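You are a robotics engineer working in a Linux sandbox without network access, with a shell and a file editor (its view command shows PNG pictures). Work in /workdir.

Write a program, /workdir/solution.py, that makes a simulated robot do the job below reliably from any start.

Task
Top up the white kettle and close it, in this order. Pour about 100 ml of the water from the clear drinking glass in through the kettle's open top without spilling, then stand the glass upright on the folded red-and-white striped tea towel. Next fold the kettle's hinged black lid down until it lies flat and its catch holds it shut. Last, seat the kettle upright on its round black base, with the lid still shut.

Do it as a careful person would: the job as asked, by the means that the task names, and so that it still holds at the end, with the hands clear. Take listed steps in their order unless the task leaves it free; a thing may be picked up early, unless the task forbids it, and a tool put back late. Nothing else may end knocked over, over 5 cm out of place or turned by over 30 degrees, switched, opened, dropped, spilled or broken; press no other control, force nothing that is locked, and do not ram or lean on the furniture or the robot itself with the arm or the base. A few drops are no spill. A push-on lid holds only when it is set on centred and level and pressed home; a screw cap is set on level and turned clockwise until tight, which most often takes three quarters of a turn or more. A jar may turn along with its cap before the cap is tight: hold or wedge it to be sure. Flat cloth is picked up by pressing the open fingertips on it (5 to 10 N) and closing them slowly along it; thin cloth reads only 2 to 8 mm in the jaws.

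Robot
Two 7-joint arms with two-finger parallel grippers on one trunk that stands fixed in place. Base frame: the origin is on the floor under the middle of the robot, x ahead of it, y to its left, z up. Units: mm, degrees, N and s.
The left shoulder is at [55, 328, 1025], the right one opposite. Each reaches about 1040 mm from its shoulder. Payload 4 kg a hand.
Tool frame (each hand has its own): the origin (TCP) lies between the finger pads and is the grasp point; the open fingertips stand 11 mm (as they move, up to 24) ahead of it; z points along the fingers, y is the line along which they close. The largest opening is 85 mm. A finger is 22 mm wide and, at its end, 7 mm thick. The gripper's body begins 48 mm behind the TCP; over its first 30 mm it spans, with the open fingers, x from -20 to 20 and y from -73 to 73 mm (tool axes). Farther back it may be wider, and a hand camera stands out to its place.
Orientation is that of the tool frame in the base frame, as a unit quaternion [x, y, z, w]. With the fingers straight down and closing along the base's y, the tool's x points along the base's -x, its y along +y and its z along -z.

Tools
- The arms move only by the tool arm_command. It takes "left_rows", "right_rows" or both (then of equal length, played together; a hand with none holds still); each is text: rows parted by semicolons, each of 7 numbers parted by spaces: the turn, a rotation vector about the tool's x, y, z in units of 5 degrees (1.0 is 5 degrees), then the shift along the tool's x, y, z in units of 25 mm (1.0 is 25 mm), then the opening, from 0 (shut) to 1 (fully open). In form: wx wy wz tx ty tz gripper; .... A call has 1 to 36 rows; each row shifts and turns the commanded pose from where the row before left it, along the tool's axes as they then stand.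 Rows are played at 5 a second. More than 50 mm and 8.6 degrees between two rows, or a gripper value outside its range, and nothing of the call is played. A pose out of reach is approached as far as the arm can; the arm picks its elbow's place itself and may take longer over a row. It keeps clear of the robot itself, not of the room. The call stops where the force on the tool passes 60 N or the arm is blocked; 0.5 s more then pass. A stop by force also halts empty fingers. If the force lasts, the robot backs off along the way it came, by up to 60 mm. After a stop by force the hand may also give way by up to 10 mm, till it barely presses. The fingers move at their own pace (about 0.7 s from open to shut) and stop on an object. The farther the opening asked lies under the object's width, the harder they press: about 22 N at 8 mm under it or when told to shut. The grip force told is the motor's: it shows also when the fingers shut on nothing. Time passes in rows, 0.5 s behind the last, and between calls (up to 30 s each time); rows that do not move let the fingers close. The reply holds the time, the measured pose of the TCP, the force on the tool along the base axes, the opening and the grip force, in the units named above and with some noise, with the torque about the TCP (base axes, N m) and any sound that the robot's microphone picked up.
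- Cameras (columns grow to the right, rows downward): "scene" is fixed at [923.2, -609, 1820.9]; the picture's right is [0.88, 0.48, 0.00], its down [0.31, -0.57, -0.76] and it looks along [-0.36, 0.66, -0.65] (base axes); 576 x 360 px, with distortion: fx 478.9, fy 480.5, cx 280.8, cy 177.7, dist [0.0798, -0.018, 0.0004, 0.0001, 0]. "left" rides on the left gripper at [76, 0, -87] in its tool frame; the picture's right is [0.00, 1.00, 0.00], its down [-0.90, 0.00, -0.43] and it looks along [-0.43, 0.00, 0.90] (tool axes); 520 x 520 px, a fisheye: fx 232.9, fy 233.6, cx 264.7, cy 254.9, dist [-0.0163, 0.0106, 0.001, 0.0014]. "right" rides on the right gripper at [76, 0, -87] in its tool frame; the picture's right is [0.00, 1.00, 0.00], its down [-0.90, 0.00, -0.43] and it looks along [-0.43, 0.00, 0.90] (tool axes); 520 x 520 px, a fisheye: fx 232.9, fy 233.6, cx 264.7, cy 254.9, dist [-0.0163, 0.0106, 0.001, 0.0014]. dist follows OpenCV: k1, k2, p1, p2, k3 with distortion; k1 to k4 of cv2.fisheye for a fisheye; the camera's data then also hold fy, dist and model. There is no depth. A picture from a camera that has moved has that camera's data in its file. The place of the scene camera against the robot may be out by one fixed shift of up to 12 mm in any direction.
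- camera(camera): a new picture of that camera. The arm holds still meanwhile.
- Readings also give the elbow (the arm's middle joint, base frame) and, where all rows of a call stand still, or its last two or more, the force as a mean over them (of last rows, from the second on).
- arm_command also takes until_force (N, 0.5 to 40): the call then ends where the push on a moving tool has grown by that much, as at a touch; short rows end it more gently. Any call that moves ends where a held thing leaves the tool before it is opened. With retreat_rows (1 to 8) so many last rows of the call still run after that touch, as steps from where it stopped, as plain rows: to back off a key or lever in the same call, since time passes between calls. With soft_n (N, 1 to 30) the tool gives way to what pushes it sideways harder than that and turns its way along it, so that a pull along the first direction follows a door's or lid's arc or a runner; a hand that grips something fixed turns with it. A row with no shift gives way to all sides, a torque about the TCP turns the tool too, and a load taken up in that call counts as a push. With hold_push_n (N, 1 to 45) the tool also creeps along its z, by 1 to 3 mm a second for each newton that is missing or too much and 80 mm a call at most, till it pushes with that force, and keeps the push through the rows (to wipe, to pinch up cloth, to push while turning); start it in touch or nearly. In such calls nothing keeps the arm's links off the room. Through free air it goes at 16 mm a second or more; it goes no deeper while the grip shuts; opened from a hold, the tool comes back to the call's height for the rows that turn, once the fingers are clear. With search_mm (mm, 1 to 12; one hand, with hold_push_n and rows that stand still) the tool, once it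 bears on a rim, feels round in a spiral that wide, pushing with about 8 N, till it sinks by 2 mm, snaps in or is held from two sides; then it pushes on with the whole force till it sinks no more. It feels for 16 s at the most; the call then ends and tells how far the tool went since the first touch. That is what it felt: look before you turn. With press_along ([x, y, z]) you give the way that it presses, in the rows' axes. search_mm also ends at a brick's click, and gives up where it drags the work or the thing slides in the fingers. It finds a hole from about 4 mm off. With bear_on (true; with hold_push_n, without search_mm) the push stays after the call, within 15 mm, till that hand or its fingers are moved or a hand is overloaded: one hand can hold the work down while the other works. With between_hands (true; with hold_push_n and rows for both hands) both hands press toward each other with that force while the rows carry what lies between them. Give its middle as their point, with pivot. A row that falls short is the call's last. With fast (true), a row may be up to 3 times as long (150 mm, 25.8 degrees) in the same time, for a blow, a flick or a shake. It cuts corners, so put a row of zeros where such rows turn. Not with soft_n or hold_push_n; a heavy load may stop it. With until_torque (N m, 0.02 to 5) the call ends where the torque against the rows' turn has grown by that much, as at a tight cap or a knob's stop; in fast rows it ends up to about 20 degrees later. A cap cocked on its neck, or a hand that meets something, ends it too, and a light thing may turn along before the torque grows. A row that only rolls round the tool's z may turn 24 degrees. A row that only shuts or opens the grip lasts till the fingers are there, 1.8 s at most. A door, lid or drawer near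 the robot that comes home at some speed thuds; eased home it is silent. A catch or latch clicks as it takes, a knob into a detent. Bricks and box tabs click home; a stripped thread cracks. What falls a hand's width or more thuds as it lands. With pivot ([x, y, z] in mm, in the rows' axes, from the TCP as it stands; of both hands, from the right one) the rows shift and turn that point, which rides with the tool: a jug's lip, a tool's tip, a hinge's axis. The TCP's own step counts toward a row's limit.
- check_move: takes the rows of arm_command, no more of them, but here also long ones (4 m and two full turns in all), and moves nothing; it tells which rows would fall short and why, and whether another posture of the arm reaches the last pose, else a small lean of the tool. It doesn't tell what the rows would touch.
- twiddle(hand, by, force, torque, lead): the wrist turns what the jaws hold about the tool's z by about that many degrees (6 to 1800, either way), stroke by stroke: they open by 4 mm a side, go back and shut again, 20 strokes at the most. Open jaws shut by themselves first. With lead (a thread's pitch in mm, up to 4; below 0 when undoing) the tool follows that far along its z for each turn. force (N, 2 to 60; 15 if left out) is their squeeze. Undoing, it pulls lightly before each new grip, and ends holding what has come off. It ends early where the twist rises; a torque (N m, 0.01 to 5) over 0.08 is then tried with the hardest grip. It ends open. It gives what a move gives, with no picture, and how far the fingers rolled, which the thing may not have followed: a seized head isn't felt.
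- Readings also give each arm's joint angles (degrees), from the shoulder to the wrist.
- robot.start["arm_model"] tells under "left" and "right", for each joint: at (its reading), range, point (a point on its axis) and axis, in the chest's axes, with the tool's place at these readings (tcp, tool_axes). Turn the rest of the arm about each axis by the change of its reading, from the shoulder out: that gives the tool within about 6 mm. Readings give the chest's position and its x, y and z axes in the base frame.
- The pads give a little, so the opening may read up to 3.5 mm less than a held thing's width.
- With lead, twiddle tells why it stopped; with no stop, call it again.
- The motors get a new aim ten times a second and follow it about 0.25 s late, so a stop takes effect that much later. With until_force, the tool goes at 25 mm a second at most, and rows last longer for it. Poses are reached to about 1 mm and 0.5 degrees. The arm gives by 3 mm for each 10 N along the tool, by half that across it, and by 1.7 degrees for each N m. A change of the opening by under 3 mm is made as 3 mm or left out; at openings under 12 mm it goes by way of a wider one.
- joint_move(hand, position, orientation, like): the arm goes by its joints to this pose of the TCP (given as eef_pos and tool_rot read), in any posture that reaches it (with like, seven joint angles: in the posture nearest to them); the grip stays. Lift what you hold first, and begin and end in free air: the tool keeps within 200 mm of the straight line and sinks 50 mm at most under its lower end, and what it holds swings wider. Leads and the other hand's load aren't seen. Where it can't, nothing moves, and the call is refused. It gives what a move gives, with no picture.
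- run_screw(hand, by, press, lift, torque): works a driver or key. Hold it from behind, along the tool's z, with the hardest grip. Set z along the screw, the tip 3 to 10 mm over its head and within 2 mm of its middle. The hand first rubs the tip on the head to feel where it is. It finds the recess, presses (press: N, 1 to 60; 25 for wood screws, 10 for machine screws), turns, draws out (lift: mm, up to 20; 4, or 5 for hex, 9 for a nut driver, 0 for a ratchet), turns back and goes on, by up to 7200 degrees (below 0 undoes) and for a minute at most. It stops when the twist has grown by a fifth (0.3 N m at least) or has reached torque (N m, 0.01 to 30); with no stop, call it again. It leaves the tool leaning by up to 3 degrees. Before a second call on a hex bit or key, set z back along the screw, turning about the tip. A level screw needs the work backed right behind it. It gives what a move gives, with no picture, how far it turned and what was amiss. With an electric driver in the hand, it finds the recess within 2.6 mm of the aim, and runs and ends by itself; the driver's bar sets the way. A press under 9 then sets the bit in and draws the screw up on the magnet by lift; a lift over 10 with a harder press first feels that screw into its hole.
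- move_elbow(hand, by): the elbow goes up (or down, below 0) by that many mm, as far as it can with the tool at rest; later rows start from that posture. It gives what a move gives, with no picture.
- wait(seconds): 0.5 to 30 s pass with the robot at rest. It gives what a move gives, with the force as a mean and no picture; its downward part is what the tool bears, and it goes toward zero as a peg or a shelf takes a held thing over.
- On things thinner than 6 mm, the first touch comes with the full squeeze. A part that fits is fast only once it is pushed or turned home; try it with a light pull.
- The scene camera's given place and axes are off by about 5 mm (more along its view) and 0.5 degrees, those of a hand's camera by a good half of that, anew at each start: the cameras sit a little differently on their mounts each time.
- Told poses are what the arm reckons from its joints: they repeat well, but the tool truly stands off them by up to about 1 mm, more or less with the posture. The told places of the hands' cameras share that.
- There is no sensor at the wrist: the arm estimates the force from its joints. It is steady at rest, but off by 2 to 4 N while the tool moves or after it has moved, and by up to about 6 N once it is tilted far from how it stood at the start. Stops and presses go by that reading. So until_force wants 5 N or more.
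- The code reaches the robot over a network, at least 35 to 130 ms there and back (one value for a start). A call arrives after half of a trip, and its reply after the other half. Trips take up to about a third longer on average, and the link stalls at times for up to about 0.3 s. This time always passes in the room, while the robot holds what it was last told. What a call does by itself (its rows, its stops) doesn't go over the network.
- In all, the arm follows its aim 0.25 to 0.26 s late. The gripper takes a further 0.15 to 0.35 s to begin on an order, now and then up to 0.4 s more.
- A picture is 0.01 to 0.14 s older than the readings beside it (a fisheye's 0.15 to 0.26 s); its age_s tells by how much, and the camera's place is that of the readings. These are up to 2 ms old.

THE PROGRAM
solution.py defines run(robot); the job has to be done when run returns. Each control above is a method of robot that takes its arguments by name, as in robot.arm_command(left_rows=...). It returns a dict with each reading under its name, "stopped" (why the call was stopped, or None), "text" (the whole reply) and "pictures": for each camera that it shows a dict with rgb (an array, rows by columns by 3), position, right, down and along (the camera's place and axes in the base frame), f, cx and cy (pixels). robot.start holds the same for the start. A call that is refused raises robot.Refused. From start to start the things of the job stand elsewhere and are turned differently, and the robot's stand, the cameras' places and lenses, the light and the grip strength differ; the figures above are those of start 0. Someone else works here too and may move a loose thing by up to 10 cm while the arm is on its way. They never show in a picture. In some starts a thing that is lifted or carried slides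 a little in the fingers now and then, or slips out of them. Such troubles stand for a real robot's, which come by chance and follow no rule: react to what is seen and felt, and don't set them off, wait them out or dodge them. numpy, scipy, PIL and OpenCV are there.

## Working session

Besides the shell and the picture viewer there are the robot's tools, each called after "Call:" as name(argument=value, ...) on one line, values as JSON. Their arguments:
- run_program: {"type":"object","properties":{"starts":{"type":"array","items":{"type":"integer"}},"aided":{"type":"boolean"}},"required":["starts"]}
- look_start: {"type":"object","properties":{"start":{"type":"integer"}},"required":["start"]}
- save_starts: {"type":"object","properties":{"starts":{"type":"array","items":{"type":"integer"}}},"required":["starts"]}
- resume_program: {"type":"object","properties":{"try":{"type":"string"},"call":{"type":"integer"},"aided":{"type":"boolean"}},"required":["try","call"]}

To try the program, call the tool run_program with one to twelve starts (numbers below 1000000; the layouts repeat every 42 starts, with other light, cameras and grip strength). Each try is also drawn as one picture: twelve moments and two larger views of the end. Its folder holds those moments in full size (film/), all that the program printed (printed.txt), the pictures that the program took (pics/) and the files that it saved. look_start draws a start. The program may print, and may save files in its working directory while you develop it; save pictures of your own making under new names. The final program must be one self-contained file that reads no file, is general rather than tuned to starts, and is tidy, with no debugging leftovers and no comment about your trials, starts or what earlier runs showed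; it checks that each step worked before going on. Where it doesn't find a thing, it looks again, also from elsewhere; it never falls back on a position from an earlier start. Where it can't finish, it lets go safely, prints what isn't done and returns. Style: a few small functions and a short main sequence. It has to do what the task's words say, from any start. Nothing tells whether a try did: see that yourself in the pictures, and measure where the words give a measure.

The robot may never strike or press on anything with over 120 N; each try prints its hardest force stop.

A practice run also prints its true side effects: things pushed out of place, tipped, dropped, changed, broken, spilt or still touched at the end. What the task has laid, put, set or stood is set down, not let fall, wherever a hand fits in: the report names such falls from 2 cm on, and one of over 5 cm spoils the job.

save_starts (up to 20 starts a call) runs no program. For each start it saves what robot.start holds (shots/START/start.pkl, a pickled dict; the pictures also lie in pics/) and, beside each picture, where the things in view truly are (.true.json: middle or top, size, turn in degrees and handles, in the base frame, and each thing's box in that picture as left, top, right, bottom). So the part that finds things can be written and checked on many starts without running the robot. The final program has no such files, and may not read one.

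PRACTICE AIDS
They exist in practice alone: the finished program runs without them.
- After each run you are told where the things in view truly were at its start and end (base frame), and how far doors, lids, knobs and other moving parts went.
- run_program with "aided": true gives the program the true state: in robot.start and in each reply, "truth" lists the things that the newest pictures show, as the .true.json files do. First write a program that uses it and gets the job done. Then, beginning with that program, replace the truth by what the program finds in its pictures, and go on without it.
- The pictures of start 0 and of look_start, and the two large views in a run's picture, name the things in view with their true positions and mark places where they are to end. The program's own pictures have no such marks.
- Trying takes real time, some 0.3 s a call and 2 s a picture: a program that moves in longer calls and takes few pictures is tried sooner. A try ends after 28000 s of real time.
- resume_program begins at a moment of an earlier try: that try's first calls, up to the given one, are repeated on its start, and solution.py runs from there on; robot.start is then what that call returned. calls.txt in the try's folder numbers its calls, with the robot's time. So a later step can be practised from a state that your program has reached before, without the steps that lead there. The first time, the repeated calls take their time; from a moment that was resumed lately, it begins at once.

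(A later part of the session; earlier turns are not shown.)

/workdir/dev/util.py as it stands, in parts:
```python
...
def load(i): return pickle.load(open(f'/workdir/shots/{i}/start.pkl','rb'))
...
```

```bash
cd /workdir; cat dev/p4.py dev/devw.py dev/aid.py
```

```text
# ---------------------------------------------------------------- the steps

def survey(robot):
    """Choose the arm, raise it over the worktop and find the walls and the things."""
    middle = worktop_middle(Picture(robot.start["pictures"]["scene"]))
    arm, idle = sorted((Arm(robot, hand) for hand in ("left", "right")),
                       key=lambda arm: np.linalg.norm(arm.shoulder - middle))
    raised, views, pictures = arm.pose, overview(arm, middle), []
    raised[:3, 3] = arm.shoulder + 300 * heading(bearing(raised[:3, 3] - arm.shoulder)) + 255 * UP
    arm.go([raised])
    arm.unwind(arm.postures(views[0][None], 0, np.zeros(7))[0])
    for view in views:
        arm.go([view])
        pictures.append(arm.look())
    plane = middle + grid(*[np.arange(-600, 600, 2.5)] * 2, [0])[:, :, 0]
    arm.camera_error = camera_error(pictures, plane)
    pictures = [Picture(picture.data, arm.camera_error) for picture in pictures]
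    idle_tool, idle_joints = idle.chain(idle.joints)
    own_body = np.vstack([line([*idle_joints[1:], idle_tool[:3, 3]], 25)[:, None] + 5.5 * STAR, MAST[:, None] + 4 * STAR])
    world = World(find_walls(plane, bare_worktop(pictures, plane), arm.shoulder), own_body.reshape(-1, 3))
    find_things(arm, world, pictures, plane)
    footprints = np.vstack([placed(world[name], SHAPES[name]) for name in world])
    world.walls = world.walls[0], np.maximum(world.walls[1], np.max(footprints @ world.walls[0].T, 0) + 2)
    return arm, world


def travel(arm, world, plan, lean):
    """Go to the plan's start; if need be, the empty hand first unwinds its wrist high over the worktop."""
    room, start = Room(arm, world, (), arm.load, arm.width), (arm.pose, arm.lean)
    legs = room.route(start, arm.joints, plan, lean)
    if not legs and not arm.load:
        yaw = bearing(world["kettle"][:3, 3] + world["towel"][:3, 3] - 2 * arm.shoulder)
        rests = {bend: arm.senses * [yaw, 8, 0, 90, 0, bend, 0] for bend in (-20, 20)}
        for rest in rests.values():
            legs = legs or room.route((arm.chain(rest)[0], 0), rest, plan, lean)
            if legs:
                break
        rising = legs and room.route(start, arm.joints, [arm.chain(rests[np.copysign(20, arm.joints[5])])[0]], 0)
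        if not rising:
            print(' cannot', end='')
            return False
        print(' unwind', end='')
        for leg in rising:
            arm.take(*leg)
        arm.unwind(rests[np.copysign(20, arm.joints[5])])
        arm.take([arm.chain(rest)[0]], [rest])
    for leg in legs or ():
        arm.take(*leg)
    print(' cannot' if legs is None else '', end='')
    return legs is not None


def approach(arm, world, name, planner, touching=True, to_hold=None):
    """Go to the start of the best plan and look at the thing from there; plan anew if something has moved."""
    for _ in range(5):
        plans, room = planner(), Room(arm, world, (name,) * touching, arm.load or to_hold, arm.width)
        for key, lean in itertools.islice(ranked(room, plans, arm.pose), 12):
            if travel(arm, world, plans[key], lean):
                break
        else:
            raise Unfinished(f"there is no clear way to the {name}")
        if room.scores(plans[key])[list(LEANS).index(lean)] < 20 or (arm.load or [''])[0]=='kettle': print(' [%s %s l%d m%.0f]' % (name, key, lean, room.scores(plans[key])[list(LEANS).index(lean)]), end='')
        if locate(arm, world, name) < 12:
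            return key, planner()[key]
    raise Unfinished(f"the {name} does not stay in its place")


def inspect(arm, world, name):
    approach(arm, world, name, lambda: view_plans(world[name]), touching=False)


def arrange_kettle(arm, world, score):
    """Slide and turn the kettle, stroke by stroke, if that makes room for the steps to come."""
    for _ in range(8):
        stroke = next_stroke(arm, world, score)
        if stroke is None:
            return
        print(' arrange', np.round([apart(stroke, np.eye(4))[0], turn_of(stroke)[2]]), end='')
        arm.grip(PINCH_OPENING)
        _, plan = approach(arm, world, "kettle", lambda: pinch_plans(world, world["kettle"] @ stroke))
        arm.follow(plan[:2], 15, until_force=15)
        if apart(arm.pose, plan[1])[0] < 5 and 3 < arm.grip(0) < 28:
            arm.guide(plan[1:-1])
            plan.reverse()
        arm.grip(PINCH_OPENING)
        arm.go(plan[:1], 15)
        locate(arm, world, "kettle")


def take_glass(arm, world):
    unhindered = {pitch: glass_score(arm, world.but(kettle=pose(-1000 * UP)), pitch) for pitch in GLASS_GRIPS}
    pitch = max(GLASS_GRIPS, key=lambda pitch: unhindered[pitch] - pitch / 3)
    arrange_kettle(arm, world, lambda world: min(pour_score(arm, world, pitch),
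                                                 ENOUGH + glass_score(arm, world, pitch) - unhindered[pitch]))
    arm.grip(OPEN)
    inspect(arm, world, "glass")
    for _ in range(3):
        _, plan = approach(arm, world, "glass", lambda: take_plans(world, glass_grip(pitch)))
        arm.go(plan[:2], 12)
        arm.load = ("glass", glass_grip(pitch))
        arm.grip(0)
        if arm.holds():
            arm.follow(plan[2:], 6)
            if arm.holds():
                arm.look()
                return
        arm.load = None
        arm.grip(OPEN)
        arm.go(plan[:1], 15)
    raise Unfinished("the glass cannot be held")


def pour(arm, world):
    (yaw, side), plan = approach(arm, world, "kettle", lambda: pour_plans(world, arm.load[1]), False)
    last_tilt = 68
    tilts = [pouring(world, arm.load[1], yaw, side, tilt) for tilt in np.r_[0:30:6, 30:last_tilt:2, last_tilt]]
    arm.go(tilts[:1], 20)
    arm.follow(tilts[1:6], 20)
    arm.look()
    arm.follow(tilts[6:], 20)
    arm.robot.wait(seconds=2)
    arm.look()
    arm.follow(tilts[:5:-4] + [tilts[5]], 20)
    arm.look()
    arm.follow(tilts[4::-1], 20)
    arm.look()
    arm.go(plan[:1], 20)


def set_down(arm, expected):
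    """Lower the tool until it bears at the expected height, or again and again above it."""
    for _ in range(3):
        arm.follow([pose(-8 * UP) @ expected], 3, until_force=8)
        if arm.pose[2, 3] < expected[2, 3] + 3:
            return
    print(' down %.1f' % (arm.pose[2, 3] - expected[2, 3]), end='')


def stand_glass(arm, world):
    _, plan = approach(arm, world, "towel", lambda: stand_plans(world, arm.load[1]))
    arm.go(plan[:2], 15)
    set_down(arm, plan[2])
    world["glass"], arm.load = arm.pose @ arm.load[1], None
    arm.grip(OPEN)
    arm.go(plan[3:], 12)
    locate(arm, world, "glass")


def best_side(arm, world):
    """Make the kettle ready for shutting and lifting, and tell from which side to hook its handle."""
    seats = {side: seat_score(arm, world, kettle_grip(side))[0] for side in (1, -1)}

    def carry_score(world, side):
        return min(hook_score(arm, world, side), ENOUGH + seats[side] - max(seats.values()))

    print(' seats', np.round(list(seats.values())), end='')
    arrange_kettle(arm, world, lambda world: min(lid_score(arm, world), max(carry_score(world, side) for side in seats)))
    return max(seats, key=lambda side: carry_score(world, side))


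def shut_lid(arm, world):
    best_side(arm, world)
    arm.grip(0)
    for _ in range(3):
        _, plan = approach(arm, world, "kettle", lambda: lid_plans(world))
        arm.heard_click = False
        arm.follow(plan[:-2], 12)
        set_down(arm, plan[-2])
        arm.go(plan[-1:])
        if arm.heard_click:
            world.lid_angle = 0
            return
    raise Unfinished("the lid does not stay shut")


def seat_kettle(arm, world):
    arm.grip(OPEN)
    inspect(arm, world, "base")
    side = best_side(arm, world)
    arm.grip(OPEN)
    inspect(arm, world, "kettle")
    load = ("kettle", kettle_grip(side))
    _, plan = approach(arm, world, "kettle", lambda: {side: hook_plan(world, side)}, to_hold=load)
    arm.go(plan[:2], 12)
    arm.go(plan[2:3], 5)
    arm.grip(HOOK_OPENING)
    arm.load = load
    arm.go(plan[3:], 6)
    locate(arm, world, "kettle")
    short = seat_score(arm, world, arm.load[1])[1]
    print(' short', short, end='')
    yaw, plan = approach(arm, world, "base", lambda: seat_plans(arm, world, arm.load[1], short))
    locate(arm, world, "kettle")
    plan = seat_plans(arm, world, arm.load[1], short)[yaw]
    arm.go(plan[:2], 6)
    for _ in range(5):
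        drawn = world["base"][:3, 3].copy()
        locate(arm, world, "base")
        locate(arm, world, "kettle")
        plan = seat_plans(arm, world, arm.load[1], short)[yaw]
        arm.follow(plan[2:3], 3)
        locate(arm, world, "kettle")
        plan = seat_plans(arm, world, arm.load[1], short)[yaw]
        arm.follow([plan[2], pose(-1 * UP) @ plan[3]], 2)
        locate(arm, world, "base")
        off = (world["kettle"] - world["base"])[:3, 3]
        print(' off', off, 'base', (world["base"][:3, 3] - drawn)[:2], 'F%.0f' % arm.read("ft_force")[2], end='')
        if np.hypot(*off[:2]) < 3.5:
            break
        arm.follow([pose(14 * UP) @ arm.pose], 3)
    world["kettle"], arm.load = arm.pose @ arm.load[1], None
    plan = hook_plan(world, side)
    arm.follow([pose(-5 * UP) @ arm.pose], 3)
    arm.opening = OPEN
    arm.go([plan[1], plan[1], plan[0]], 6)
    locate(arm, world, "kettle")
    inspect(arm, world, "base")


def run(robot):
    arm, world = survey(robot)
    take_glass(arm, world)
    pour(arm, world)
    stand_glass(arm, world)
    shut_lid(arm, world)
    seat_kettle(arm, world)
# dev helpers: true world of a saved start
def true_poses(T):
    W={}
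    if 'kettle' in T:
        k=T['kettle']; c=np.array(k['centre'][:2]+[0.])-33*heading(k['yaw']); c[2]=k['foot_top_z'][0] if k['tilt']==0 else k['centre'][2]-98
        W['kettle']=pose(c,k['yaw']*UP); lid=T.get('kettle lid')
        if k['tilt'] and lid and lid['centre'][2]-k['centre'][2]<115:
            d=(np.array(lid['centre'])-k['centre'])@W['kettle'][:3,:3]; ty=np.degrees(np.arctan2(d[0],d[2])-np.arctan2(4.7-33,101)); tx=-np.degrees(np.arctan2(d[1],101))
            K=pose(k['centre'],k['yaw']*UP)@pose(turn=(tx,ty,0)); W['kettle']=K@pose((-33,0,-98))
    for a,b in (('glass','drinking glass'),('towel','folded tea towel'),('base','kettle base'),('bottle','bottle of washing-up liquid'),('tin','empty condensed milk tin')):
        if b in T:
            t=T[b]; c=t.get('centre') or t['top']; W[a]=pose(list(c[:2])+[c[2]-46 if a=='glass' else WORKTOP],t['yaw']*UP*(a=='towel'))
    return W
def idle_points(arm):
    tool_pose,points=arm.chain(arm.joints)
    spine=line([*points[1:],tool_pose[:3,3]],25)
    return np.vstack([spine[:,None]+5.5*STAR,MAST[:,None]+4*STAR]).reshape(-1,3)

# ---- dev harness: truth in place of perception, and logging
import pickle,sys,traceback
np.set_printoptions(precision=1,suppress=True,linewidth=200)
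LOG=[]; TRACE=[]; TRUTH={}; META={}
class Proxy:
    def __init__(s,robot): s._r=robot; s.start=robot.start; s.Refused=robot.Refused; s.n=0; s.last=robot.start; s.note(robot.start)
    def note(s,r):
        for t in r.get('truth',[]): TRUTH.setdefault(t['name'],{}).update(t)
    def __getattr__(s,name):
        def call(**k):
            r=getattr(s._r,name)(**k); s.n+=1
            if name=='camera':
                s.note(r); st=[f.name for f in traceback.extract_stack()]; st=st[st.index('_run') if '_run' in st else 0:]
                LOG.append(dict(where=[x for x in st if x in globals() and x not in('run','look')],n=s.n,cam=k['camera'],pic=r['pictures'][k['camera']],truth=r.get('truth'),all=copy.deepcopy(TRUTH),last={a:b for a,b in s.last.items() if a not in('pictures','truth')}))
            elif name!='check_move':
                s.last=r; TRACE.append((s.n,name,{a:b for a,b in r.items() if a not in('pictures','truth')}))
                if 'heard' in r['text']: print(' [%d'%s.n,[l for l in r['text'].split('\n') if 'heard' in l][0][7:40]+']',end='')
            return r
        return call
def find_things(arm,world,pictures,plane):
    arm.robot.camera(camera='scene')
    world.update(true_poses(TRUTH)); n,d=world.walls
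    if len(d)==2:
        b,s=(0,1) if np.cross(n[0],n[1])[2]>0 else (1,0); corner=np.linalg.solve(n[:,:2],d)
        for nm,(a,c) in (('bottle',(98,566)),('tin',(76,467))): world[nm]=pose(np.r_[corner,WORKTOP]-a*n[b]-c*n[s])
    META.update(hand=arm.hand,walls=world.walls,err=arm.camera_error,idle=world.own_body,world=dict(world),middle=plane.mean((0,1)))
    print('walls',len(world.walls[1]),end='')
def locate(arm,world,name):
    arm.look(); LOG[-1]['name']=name; LOG[-1]['load']=arm.load; arm.robot.camera(camera='scene'); LOG[-1]['name']=name; LOG[-1]['load']=arm.load
    old=world[name]; new=true_poses(TRUTH); world.update(new)
    d=np.linalg.norm((old-world[name])[:2,3])
    if d>6 and not(arm.load and arm.load[0]==name) and 'seat_kettle' not in LOG[-1]['where'][-2:]: print(' MOVED',name,(world[name]-old)[:2,3],end='')
    if arm.load and arm.load[0]=='glass':
        slide=(arm.pose@arm.load[1])[2,3]-world['glass'][2,3]
        if abs(slide)>4: print(' SLID %.0f'%slide,end=''); arm.load=('glass',arm.load[1]@pose(-slide*UP)); d=max(d,abs(slide))
    if arm.load and arm.load[0]=='kettle' and name=='kettle':
        g=np.linalg.inv(arm.pose)@world['kettle']; E=np.linalg.inv(arm.load[1])@g; print(' dev%.0f/%.0f'%apart(E,np.eye(4)),end=''); arm.load=('kettle',g)
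        if E[2,3]<-40: raise Unfinished('not lifted')
    return d
_real=run
def run(robot):
    try: _real(Proxy(robot))
    except Exception as e: print(' FAILED',repr(e)[:130],[f.name for f in traceback.extract_tb(sys.exc_info()[2])][2:5],end='')
    if 'kettle base' in TRUTH:
        W=true_poses(TRUTH); print(' END',(W['kettle']-W['base'])[:2,3],'z',TRUTH['kettle']['centre'][2]-1025,'tilt',TRUTH['kettle']['tilt'])
    META['trace']=TRACE; META['start']={k:v for k,v in robot.start.items()}
    pickle.dump((META,LOG),open('log.pkl','wb'))
```

```bash
cd /workdir; head -30 dev/p2b.py | head -5; cat dev/ds.py dev/c8.py dev/c9.py
```

```text
def grain(picture, plane):
    """The fine pattern that the picture shows on the worktop's plane, with unit contrast."""
    flat = picture.sample(picture.light, plane)
    fine = cv2.GaussianBlur(flat, (0, 0), 1) - cv2.GaussianBlur(flat, (0, 0), 3)
# dataset from logs: for D in runs(): D.L entries with .P (Picture), .W (true poses)
import pickle,sys,glob,time,os
for f in('p1','p2a','p2b','p3','p2c','devw'):
    if os.path.exists(f+'.py'): exec(open(f+'.py').read())
import util
np.set_printoptions(precision=1,suppress=True,linewidth=200)
class R: pass
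def body_of(start,reply):
    r=R(); r.start=start; out=[]
    for h in('left','right'):
        a=Arm(r,h); a.reply=reply; pts=a.chain(a.joints)[1]; s=hand_spheres(a.width)
        limb=line([pts[1],pts[3],wrist_of(a.pose)],50)
        out+= [np.c_[limb,np.full(len(limb),60)],np.c_[placed(a.pose,s[:,:3]),s[:,3]]]
    return np.vstack(out)
def load_run(d):
    M,L=pickle.load(open(f'/workdir/runs/{d}/log.pkl','rb')); D=R(); D.name=d; D.M=M; D.L=L
    D.plane=M['middle']+grid(*[np.arange(-600, 600, 2.5)] * 2, [0])[:, :, 0]
    c=f'/workdir/runs/{d}/cal.pkl'
    if os.path.exists(c): D.err,D.bare,D.granite=pickle.load(open(c,'rb'))
    else:
        pics=[Picture(l['pic']) for l in L[:4]]; D.err=camera_errors(pics,D.plane)
        pics=[Picture(l['pic'],error=D.err[int(l['cam']=='scene')]) for l in L[:4]]
        D.bare=bare_worktop(pics[:3],D.plane); spots=D.plane[D.bare][None,::7]
        med=lambda ps:np.median(np.vstack([p.sample(cv2.blur(p.colour,(7,7)),spots)[p.sees(spots,np.zeros((0,4)))] for p in ps]),0)
        D.granite=[med(pics[:3]),med(pics[3:])]
        pickle.dump((D.err,D.bare,D.granite),open(c,'wb'))
    return D
def pic(D,i):
    l=D.L[i]; k=int(l['cam']=='scene')
    return Picture(l['pic'],body_of(D.M['start'],l['last']),D.err[k],D.granite[k])
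def true_at(D,i):
    j=i+1 if i+1<len(D.L) and D.L[i]['cam']!='scene' and D.L[i+1]['cam']=='scene' else i
    if i<4: j=3
    return true_poses(D.L[j]['all'])
def names(pat='0[23]*'):
    return [d.split('/')[-2] for d in sorted(glob.glob(f'/workdir/runs/{pat}/log.pkl')) if d.split('/')[-2][:3] not in('024','026','027','028','015','016','017','018')]
from ds import *
for d in [n for n in names() if n[:3] not in('021','022','023')][int(sys.argv[1])::int(sys.argv[2])]:
    D=load_run(d); W=true_at(D,0); F=true_poses(D.L[-1]['all']); W.update({k:F[k] for k in('bottle','tin') if k in F})
    pics=[pic(D,i) for i in range(4)]; w=World(D.M['walls'],None); t=time.time()
    spots=D.plane[::24,::24].reshape(-1,3); spots=spots[(cKDTree(D.plane[D.bare][::5]).query(spots)[0]<140)&np.all(spots@w.walls[0].T<w.walls[1]+10,1)]
    print(d,end=' ')
    for name in LOOKS:
        c=[(s,P,*settle(pics,w,name,P,False)) for s,P in candidates(pics,w,name,spots,3)]
        c.sort(key=lambda x:-x[2]-x[0])
        e0=apart(c[0][1],W[name])[0] if name in W else -1; e,a=apart(c[0][3],W[name]) if name in W else (-1,0)
        print(name[:2],'%.0f>%.1f'%(e0,e)+('/%.1f'%a if name=='kettle' else '')+'!!!'*int(e>15),'(%.0f+%.0f %.0f+%.0f)'%(c[0][0],c[0][2],c[1][0],c[1][2]),end=' | ')
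        w[name]=c[0][3]
    print('%.0fs'%(time.time()-t),flush=True)
from ds import *
rng=np.random.default_rng(0); out=[]
for d in names('0[23][059]*')[8:][int(sys.argv[1])::int(sys.argv[2])]:
    D=load_run(d); w=World(D.M['walls'],None)
    for i,l in enumerate(D.L[:-1]):
        name=l.get('name')
        if l['cam']=='scene' or not name or (l['load'] and l['load'][0]==name): continue
        W=true_at(D,i); T=D.L[i+1]['all']; w.update(W); w.lid_angle=T['kettle lid']['now']
        if name=='kettle' and (T['kettle']['tilt'] or T['kettle']['foot_top_z'][0]>912): continue
        if name=='base' and np.linalg.norm((W['kettle']-W['base'])[:2,3])<100: continue
        pics=[pic(D,i),pic(D,i+1)]; true=W[name]; known=pose(true[:3,3]+rng.normal(0,2.5,3)*[1,1,0]); t=time.time()
        known=known@pose(turn=(bearing(true[:3,0])+rng.normal(0,2))*UP); fit=Fit(pics,w,name); s,P=fit.refine(known,(0,1,5) if name in('kettle','towel') else (0,1)); s2,P2=fit.settle(known); s,P=(s2,P2) if s2>s+12 else (s,P); e,a=apart(P,true)
        tiles=known[:3,3]+grid(*[np.arange(-120,121,60)]*2,[0]).reshape(-1,3)
        C=[(c,Q,*fit.settle(Q)) for c,Q in candidates(pics,w,name,tiles,3)]
        near=[c for c in C if apart(c[3],true)[0]<8]; far=[c for c in C if apart(c[3],true)[0]>25]
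        per=[]
        for p in pics:
            f=Fit([p],w,name); per+=[f.scores(P,np.eye(4)[None],1)[0],f.count]
        out.append(dict(d=d,i=i,name=name,where=[x for x in l['where'] if x not in('approach','locate')],e=e,a=a,dv=(P-true)[:2,3],s=s,per=per,near=max([(c[0],c[2],*apart(c[3],true)) for c in near],default=(0,0,0,0)),true=true,eye=pics[0].eye,far=(max([c[0] for c in far],default=0),max([c[2] for c in far],default=0)),t=time.time()-t,lid=w.lid_angle))
pickle.dump(out,open(f'loc{sys.argv[1]}.pkl','wb'))
```

```bash
cd /workdir; grep -n "def worktop_middle" -A28 dev/p2*.py | head -80; cat dev/c14.py; cat dev/ov.py; cat dev/sl.py dev/tr.py; ls runs | tail -40
```

```text
dev/p2a_old.py:44:def worktop_middle(picture):
dev/p2a_old.py-45-    plane = grid(np.arange(0, 1300, 5), np.arange(-1200, 1200, 5), [WORKTOP])[:, :, 0]
dev/p2a_old.py-46-    return plane[largest_patch(picture.sample(picture.speckle(), plane) > 0.45, 11)].mean(0)
dev/p2a_old.py-47-
dev/p2a_old.py-48-
dev/p2a_old.py-49-def overview(arm, middle):
dev/p2a_old.py-50-    """Three tool poses high over the worktop that look at it from different sides."""
dev/p2a_old.py-51-    yaw, distance = bearing(middle - arm.shoulder), np.hypot(*(middle - arm.shoulder)[:2])
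dev/p2a_old.py-52-    point = middle - 150 * heading(yaw) + 400 * UP
dev/p2a_old.py-53-    pitch = np.interp(distance, [550, 770], [68, 45])
dev/p2a_old.py-54-    return [tool(point + 80 * side * heading(yaw + 90), yaw + 10 * side, pitch, -40 * side) for side in (0, -1, 1)]
dev/p2a_old.py-55-
from ds import *
for d in names('0[23][09]*')[10:][int(sys.argv[1])::2]:
    D=load_run(d); w=World(D.M['walls'],None); r=R(); r.start=D.M['start']; arm=Arm(r,D.M['hand']); grip=None; print(d)
    for i,l in enumerate(D.L[:-1]):
        name=l.get('name')
        if l['cam']=='scene' or not name or l['where'][0]!='seat_kettle': continue
        W=true_at(D,i); arm.reply=l['last']; held=bool(l['load'])
        if not held and grip is None: continue
        if held and grip is None: grip=l['load'][1]; w.update(W)
        if held and name=='kettle' and i>0 and D.L[i-2].get('name')=='kettle': continue
        w.lid_angle=0; pics=[pic(D,i),pic(D,i+1)]; t=time.time()
        if held: w['kettle']=arm.pose@grip
        e0=(w['kettle']-W['kettle'])[:3,3]
        s,K=Fit(pics,w,'kettle').refine(w['kettle'],range(6)); w['kettle']=K
        if held: grip=np.linalg.inv(arm.pose)@K
        f=Fit(pics,w,'base'); sb,B=f.refine(w['base'],(0,1)); s2,B2=f.settle(w['base']); sb,B=(s2,B2) if s2>sb+12 else (sb,B); w['base']=B
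        ek,eb=(K-W['kettle'])[:3,3],(B-W['base'])[:2,3]; z=W['kettle'][2,3]-910
        print('  ',i,'H' if held else ' ','z%.0f'%z,'k %.0f'%s,ek,'%.1f°'%apart(K,W['kettle'])[1],'b %.0f/%d'%(sb,f.count),eb,'rel',ek[:2]-eb,'!!!'*int(np.linalg.norm(ek[:2]-eb)>3.5))
from ds import *
def overlay(p,w,name,P,size=480,tag='',edges=None):
    E=moved(P,np.vstack(list(exact_edges(name,w.lid_angle).values())) if edges is None else edges); E=E[np.abs(np.sum(unit(E[:,0]-p.eye)*E[:,2],1))<0.065]
    al=p.project(E[:,0]); al=al[np.all((al>0)&(al<p.light.shape[::-1]),1)]
    if len(al)<3: return np.zeros((size,size,3),np.uint8)
    E=E[p.sees(E[:,0],blockers(w.but(**{name:P}),name))]
    uv=p.project(E[:,0]); c0=(al.max(0)+al.min(0))/2; s=min(4,size*.8/np.ptp(al,axis=0).max())
    A=np.array([[s,0,size/2-s*c0[0]],[0,s,size/2-s*c0[1]]]); im=cv2.warpAffine(np.clip(255*(p.data['rgb']/255.)**0.7,0,255).astype(np.uint8),A,(size,size),flags=cv2.INTER_CUBIC)
    for u in uv@A[:,:2].T+A[:,2]: cv2.circle(im,tuple(np.round(u*16).astype(int)),14,(0,255,0) if name=='towel' else (255,0,0),-1,cv2.LINE_AA,4)
    cv2.putText(im,tag,(2,14),0,0.5,(255,255,0),1); return im
if __name__=='__main__':
    ims=[]
    for a in sys.argv[1:]:
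        d,i=a.split(':'); i=int(i); D=load_run(d); W=true_at(D,i); w=World(None,None); w.update(W); w.lid_angle=D.L[i+1]['all']['kettle lid']['now']; n=D.L[i]['name']
        ps=[pic(D,i),pic(D,i+1)]; s,P=Fit(ps,w,n).refine(W[n],(0,1,5))
        ims+=[overlay(p,w,n,P,tag='%s %.0f %.1f/%.1f'%(a,s,*apart(P,W[n]))) for p in ps]
    util.save('v.png',util.grid(ims,4))
import sys,pickle,glob,cv2,numpy as np
from util import grid
# sl.py RUNGLOB cam indices ncol scale
run,cam,idx,n,sc=sys.argv[1],sys.argv[2],sys.argv[3],int(sys.argv[4]),float(sys.argv[5])
ims=[]
for d in sorted(glob.glob(f'/workdir/runs/{run}')):
    M,L=pickle.load(open(d+'/log.pkl','rb'))
    L=[l for l in L if (l['cam']=='scene')==(cam=='scene')]
    sel=list(enumerate(L))
    sel=eval('sel['+idx+']') if idx[0] in '0123456789:-' else [s for s in sel if eval(idx,{'w':s[1]['where'],'name':s[1].get('name'),'i':s[0]})]
    for i,l in sel:
        im=cv2.resize(l['pic']['rgb'][:,:,::-1],None,fx=sc,fy=sc,interpolation=cv2.INTER_CUBIC if sc>1 else cv2.INTER_AREA).copy()
        cv2.putText(im,'%s %d %s %s'%(d.split('start')[-1],i,l['where'][0],l.get('name','')),(2,14),0,0.45,(0,255,255),1); ims.append(im)
cv2.imwrite('/workdir/dev/v.png',grid(ims,n))
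import sys,pickle,numpy as np
np.set_printoptions(precision=0,suppress=True,linewidth=200)
M,L=pickle.load(open(f'/workdir/runs/{sys.argv[1]}/log.pkl','rb')); h=M['hand']; a,b=int(sys.argv[2]),int(sys.argv[3])
for n,name,r in M['trace']:
    if a<=n<=b: print(n,name[:7],'%.0fs'%r['time'],np.array(r[h+'_eef_pos']),'F',np.array(r[h+'_ft_force']),'w%.1f'%r[h+'_gripper_width'],'el',np.array(r[h+'_elbow']),(r['stopped'] or '')[26:70],np.array(r[h+'_joint angles']) if len(sys.argv)>4 else '')
021_start18
021_start7
022_start0
022_start12
022_start15
022_start21
022_start3
022_start8
023_start12
023_start13
023_start6
023_start8
024_start13
025_start0
025_start10
025_start11
025_start13
025_start31
025_start35
025_start6
025_start8
026_start13
027_start13
028_start13
029_start42
029_start47
029_start50
029_start53
029_start55
029_start66
029_start73
029_start77
030_start119
030_start51
030_start52
030_start64
030_start76
030_start83
030_start84
030_start92
```

```bash
cd /workdir; cat dev/util.py dev/sim.py dev/simall.sh dev/x3.py; ls shots | wc -l; python - <<'E'
import pickle
s=pickle.load(open('shots/0/start.pkl','rb'))
print(s.keys()); print(s['text'][:1500])
import json
for t in json.load(open('shots/0/pics/000_scene.true.json')) if True else []: print(t)
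E
```

```text
import pickle,json,numpy as np,cv2
def load(i): return pickle.load(open(f'/workdir/shots/{i}/start.pkl','rb'))
def truth(i):
    T={}
    for c in ['left','right','scene']:
        for t in json.load(open(f'/workdir/shots/{i}/pics/000_{c}.true.json'))['things']:
            T.setdefault(t['name'],{}).update(t)
    return T
def project(p,P):
    P=np.asarray(P,float)-p['position']
    x,y,z=P@np.array(p['right']),P@np.array(p['down']),P@np.array(p['along'])
    k=p['dist']
    if p['model']=='fisheye':
        r=np.hypot(x,y)+1e-9; t=np.arctan2(r,z); t2=t*t
        s=t*(1+t2*(k[0]+t2*(k[1]+t2*(k[2]+t2*k[3]))))/r
        u,v=x*s,y*s
    else:
        x,y=x/z,y/z; r2=x*x+y*y; s=1+r2*(k[0]+r2*(k[1]+r2*k[4]))
        u=x*s+2*k[2]*x*y+k[3]*(r2+2*x*x); v=y*s+k[2]*(r2+2*y*y)+2*k[3]*x*y
    return np.stack([p['cx']+p['f']*u,p['cy']+p['fy']*v],-1)
def rect(p,xs,ys,z=910):
    X,Y=np.meshgrid(xs,ys,indexing='ij')
    uv=project(p,np.stack([X,Y,np.full_like(X,z,dtype=float)],-1)).astype(np.float32)
    return cv2.remap(p['rgb'],uv[...,0],uv[...,1],cv2.INTER_LINEAR)
def loadpic(f):
    f=f.replace('.png','').replace('.json','')
    p=json.load(open(f+'.json')); p['rgb']=cv2.imread(f+'.png')[:,:,::-1].copy()
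    for k in('position','right','down','along','dist'): p[k]=np.array(p[k],float)
    return p
def save(f,rgb): cv2.imwrite(f,np.ascontiguousarray(rgb[:,:,::-1]))
def grid(ims,n):
    ims=list(ims)
    while len(ims)%n: ims.append(np.zeros_like(ims[0]))
    return np.vstack([np.hstack(ims[r:r+n]) for r in range(0,len(ims),n)])
# kinematic stand-in for the robot: runs the whole program offline with truth
import sys,time,pickle,io,contextlib
for f in('p1','p2a','p2b','p3','p4','devw'): exec(open(f+'.py').read())
import t9
np.set_printoptions(precision=0,suppress=True,linewidth=200)
class Fake:
    Refused=RuntimeError
    def __init__(s,arm): s.arm=arm; s.start=arm.robot.start; s.q=arm.joints; s.w=85.; s.n=0; s.worst=0
    def reply(s):
        a=s.arm; _,pts=a.chain(s.q); P=s.P; h=a.hand; s.n+=1
        return {h+'_eef_pos':P[:3,3],h+'_tool_rot':Rotation.from_matrix(P[:3,:3]).as_quat(),h+'_joint angles':s.q,h+'_elbow':pts[3],h+'_gripper_width':s.w,h+'_ft_force':np.array([0,0,-15.]),'stopped':None,'text':'click'}
    def joint_move(s,hand,position,like,orientation):
        like=np.array(like); d=np.abs(like-s.q)
        if s.arm.load:
            P=s.arm.chain((s.q+like)/2)[0]; s.worst=max(s.worst,np.degrees(np.arccos((P@s.arm.load[1])[2,2].clip(-1,1))))
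        s.q=like; s.P=pose(position,np.degrees(Rotation.from_quat(orientation).as_rotvec())); return s.reply()
    def wait(s,seconds): return s.reply()
    def arm_command(s,**k):
        a=s.arm; P=a.pose; lean=a.lean; Ps=[]
        for row in k[a.hand+'_rows'].split(';'):
            r=np.array(row.split(),float); P=P@pose(r[3:6]*25,r[:3]*5); Ps.append(P)
        lo,hi=np.transpose(a.model['range']); s.q=a.postures(np.array(Ps),lean,s.q)[-1]; s.P=P
        if np.any(s.q<lo) or np.any(s.q>hi): print(' RANGE',s.q,end='')
        s.w=r[6]*85 if r[6]>0 else 74 if a.load else 9 if sys._getframe(3).f_code.co_name=='arrange_kettle' else 0
        return s.reply()
_g=Arm.guide
def guide(arm,poses):
    w=sys._getframe(1).f_locals['world']; w['kettle']=poses[-1]@np.linalg.inv(poses[0])@w['kettle']; _g(arm,poses)
Arm.guide=guide
def locate(arm,world,name):
    if arm.load: world[arm.load[0]]=arm.pose@arm.load[1]
    return 0
Arm.look=lambda s:None
for i in map(int,sys.argv[1:]):
    a0,w0=t9.room_of(i%42); arm=Arm(a0.robot,a0.hand); w=World(w0.walls,w0.own_body); w.update(w0); arm.robot=F=Fake(arm); t=time.time(); print(i,end='')
    if i>=42:
        rng=np.random.default_rng(i); nm=('glass','kettle','towel')[i//42%3]
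        for _ in range(100):
            m=pose(rng.uniform(50,100)*heading(rng.uniform(0,360)))@w[nm]; pts=placed(m,w.shape(nm)); flat=lambda p:p*[1,1,0]
            if cKDTree(flat(np.vstack([placed(w[o],w.shape(o)) for o in w if o!=nm]))).query(flat(pts))[0].min()>15 and (w.walls[1]-pts@w.walls[0].T).min()>15 and (w.walls[1]-pts@w.walls[0].T)[:,0].max()<610: w[nm]=m; break
    mid=(w['kettle'][:3,3]+w['towel'][:3,3])/2; v=overview(arm,mid)[2]; F.q=arm.postures(v[None],0,np.zeros(7))[0]; F.P=v; arm.reply=F.reply()
    try:
        for step in (take_glass,pour,stand_glass,shut_lid,seat_kettle): step(arm,w); print(' |',end='')
    except Unfinished as e: print(' FAILED',e,end='')
    print(' n%d dev%.1f t%.0f'%(F.n,F.worst,time.time()-t),flush=True)
(python sim.py $(seq $1 2 $2) > o1.txt 2>&1 & python sim.py $(seq $(($1+1)) 2 $2) > o2.txt 2>&1; wait); cat o1.txt o2.txt | sort -n | sed 's/seats \[20 20\] //g; s/arrange/A/g; s/unwind/U/g; s/short 0 //; s/ off [^F]*F-15//g; s/ dev[01]\..//; s/\[ *0\. */[/g;s/\(cannot \)\{3,\}/CANNOT /g' 

def _real(robot):
    M,L=pickle.load(open('/workdir/runs/023_start13/log.pkl','rb')); st=dict(M['start']); st.update(robot.start); robot.start=st
    arm=Arm(robot,M['hand']); world=World(M['walls'],M['idle']); robot.camera(camera='scene'); world.update(true_poses(TRUTH)); META['hand']=arm.hand
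    def kg(side,d): return np.linalg.inv(tool((125.5,0,122),(90+d)*side,10,50*side)@pose(8*UP))
    g=kg(1,35); gi=np.linalg.inv(g)
    def tau():
        P=arm.pose; arms=[(p-arm.shoulder)[:2] for p in (arm.read('elbow'),wrist_of(P),P[:3,3],(P@g)[:3,3])]
        return sum(w*a for w,a in zip((19.5,19.4,10.4,15.),arms))@unit(arms[0])/1000
    def show(t,goal):
        robot.camera(camera='scene'); k=TRUTH['kettle']; K=world['kettle']=true_poses(TRUTH)['kettle']; E=np.linalg.inv(arm.pose@g)@K
        print(t,'tau %.1f l%d'%(tau(),arm.lean),'err',arm.pose[:3,3]-goal[:3,3],'w',arm.width,'F',arm.read('ft_force'),'K',K[:3,3],k['yaw'],'dev',E[:3,3],turn_of(E),'tilt',k['tilt'],(arm.reply['stopped'] or '')[25:60])
    def move(goal,lean):
        room=Room(arm,world,('kettle',),arm.load,60); poses,leans,m=room.leg((arm.pose,arm.lean),(goal,lean)); arm.take(poses[1:],arm.postures(poses,leans,arm.joints)[1:])
    K=world['kettle']; pinch=tool((126,0,100),90,10)@pose(5*UP); arm.grip(38)
    move(K@pinch@pose(-70*UP),40); arm.go([K@pinch],12); arm.grip(0); show('pinched',K@pinch)
    way=blend([K,K@pose(turn=-55*UP)],25,10)@pinch; way=blend(way,15,5); arm.take(way[1:],arm.postures(way,arm.lean,arm.joints)[1:]); show('turned',way[-1]); arm.grip(38); arm.go([arm.pose@pose(-70*UP)],12); show('off',way[-1])
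    arm.grip(85); K=world['kettle']; hooked=K@gi; low=pose(-14*UP)@hooked
    move(low@pose(-70*UP),80); arm.go([low],12); show('low',low); arm.go([hooked],5); arm.look(); show('hooked',hooked)
    arm.grip(60); show('squeezed',hooked); arm.load=('kettle',g)
    goal=pose(95*UP)@hooked; arm.go([goal],6); arm.look(); show('up',goal)
    b=bearing(K[:3,3]-arm.shoulder)
    def at(D,y,b=b): return pose(np.r_[(arm.shoulder+D*heading(b))[:2],1010],(b+y)*UP)@gi
    for D,y,l,bb in ((780,-160,40,b+5),(800,-100,80,b),(850,-125,80,b),(900,-125,80,b)):
        move(at(D,y,bb),l); arm.reply=robot.wait(seconds=3); show(D,at(D,y,bb))
    move(at(850,-125),80); arm.look()
    goal=pose(-100*UP)@arm.pose; arm.go([goal],5); show('down',goal)
    arm.follow([pose(-5*UP)@arm.pose],3); arm.opening=OPEN; low=pose(-14*UP)@world['kettle']@gi; arm.go([low,low,low@pose(-70*UP)],6); show('off',low)
60
dict_keys(['stopped', 'text', 'time', 'left_eef_pos', 'left_tool_rot', 'left_ft_force', 'left_moment', 'left_gripper_width', 'left_grasp_force', 'left_joint angles', 'left_elbow', 'right_eef_pos', 'right_tool_rot', 'right_ft_force', 'right_moment', 'right_gripper_width', 'right_grasp_force', 'right_joint angles', 'right_elbow', 'chest position', 'chest axes', 'pictures', 'arm_model'])
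time: 0.0
left_eef_pos: [373.9, 335.4, 1129.1]
left_tool_rot: [0.001, 1.0, 0.001, 0.001]
left_ft_force: [0.0, 0.0, 0.0]
left_moment: [0.0, 0.0, 0.0]
left_gripper_width: 85.2
left_grasp_force: 0.1
left_joint angles: [-109.3, -21.4, -76.9, 89.9, -20.9, 94.7, -148.4]
left_elbow: [102.9, 177.0, 1414.0]
right_eef_pos: [373.4, -334.9, 1129.2]
right_tool_rot: [-0.001, 1.0, -0.001, 0.0]
right_ft_force: [0.0, 0.0, 0.0]
right_moment: [0.0, 0.0, 0.0]
right_gripper_width: 85.2
right_grasp_force: 0.0
right_joint angles: [104.3, -27.6, 70.1, 92.9, 26.0, 96.5, 146.7]
right_elbow: [116.0, -510.9, 1400.2]
chest position: [0.1, -0.1, 1024.8]
chest axes: [[1.0, 0.0, 0.0], [0.0, 1.0, 0.0], [0.0, 0.0, 1.0]]
time_s
things
```

```bash
cd /workdir/dev; python sl.py '030_*' hand "w[0]=='take_glass' and len(w)==1" 4 0.8; python -c "
import cv2; print(cv2.imread('v.png').shape)"
```

```text
(832, 1664, 3)
```

View /workdir/dev/v.png

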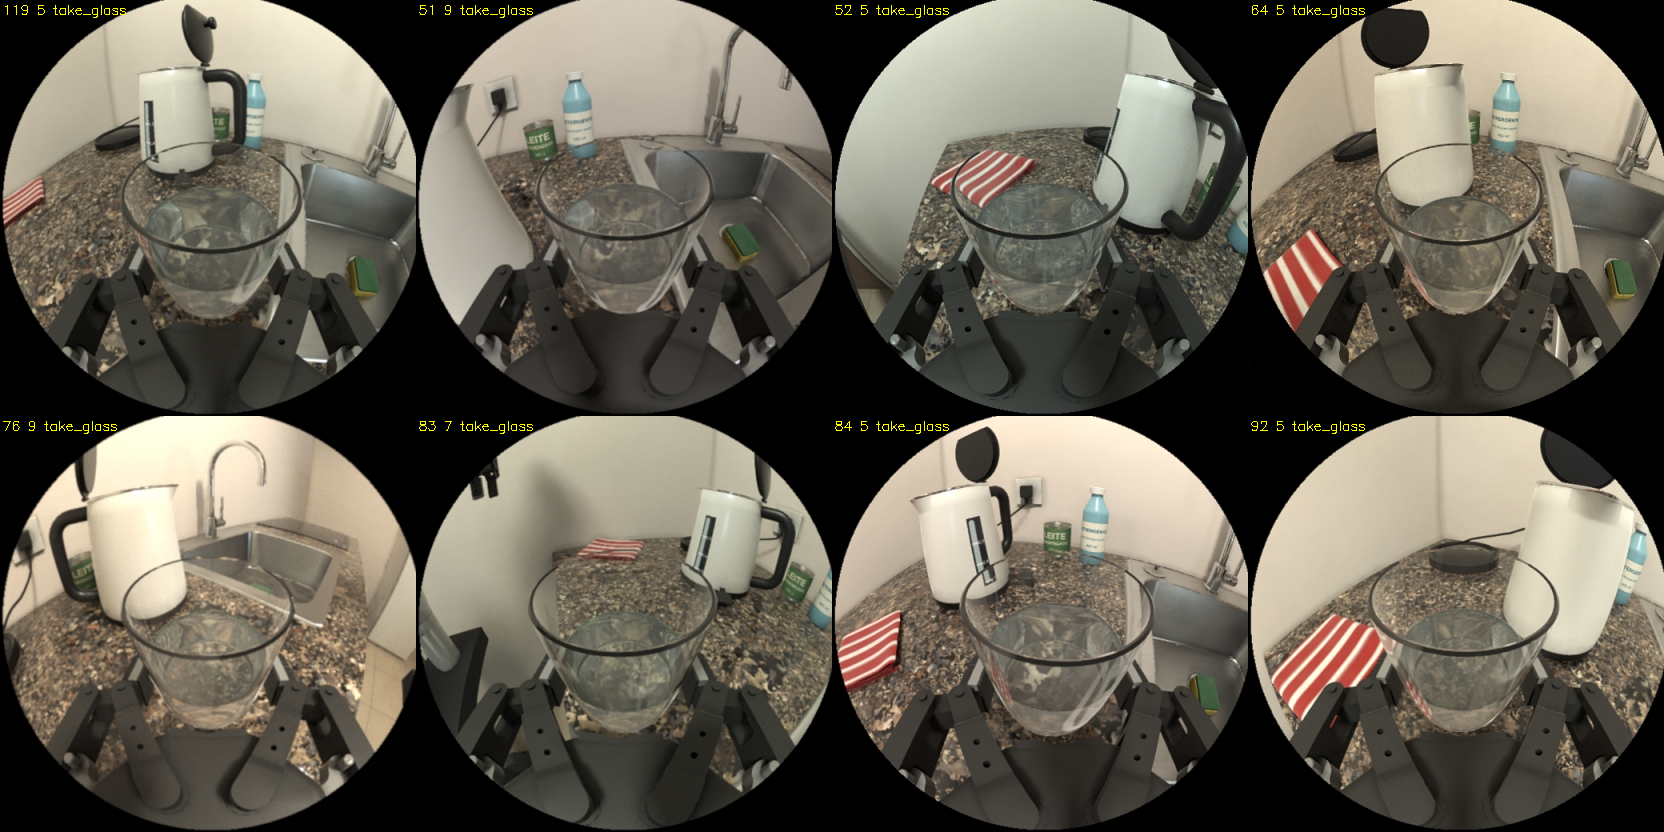

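```bash
cd /workdir/dev; python sl.py '030_start[578]*' hand "w[0]=='pour'" 5 0.64; python -c "
import cv2; print(cv2.imread('v.png').shape)"
```

```text
(1665, 1665, 3)
```

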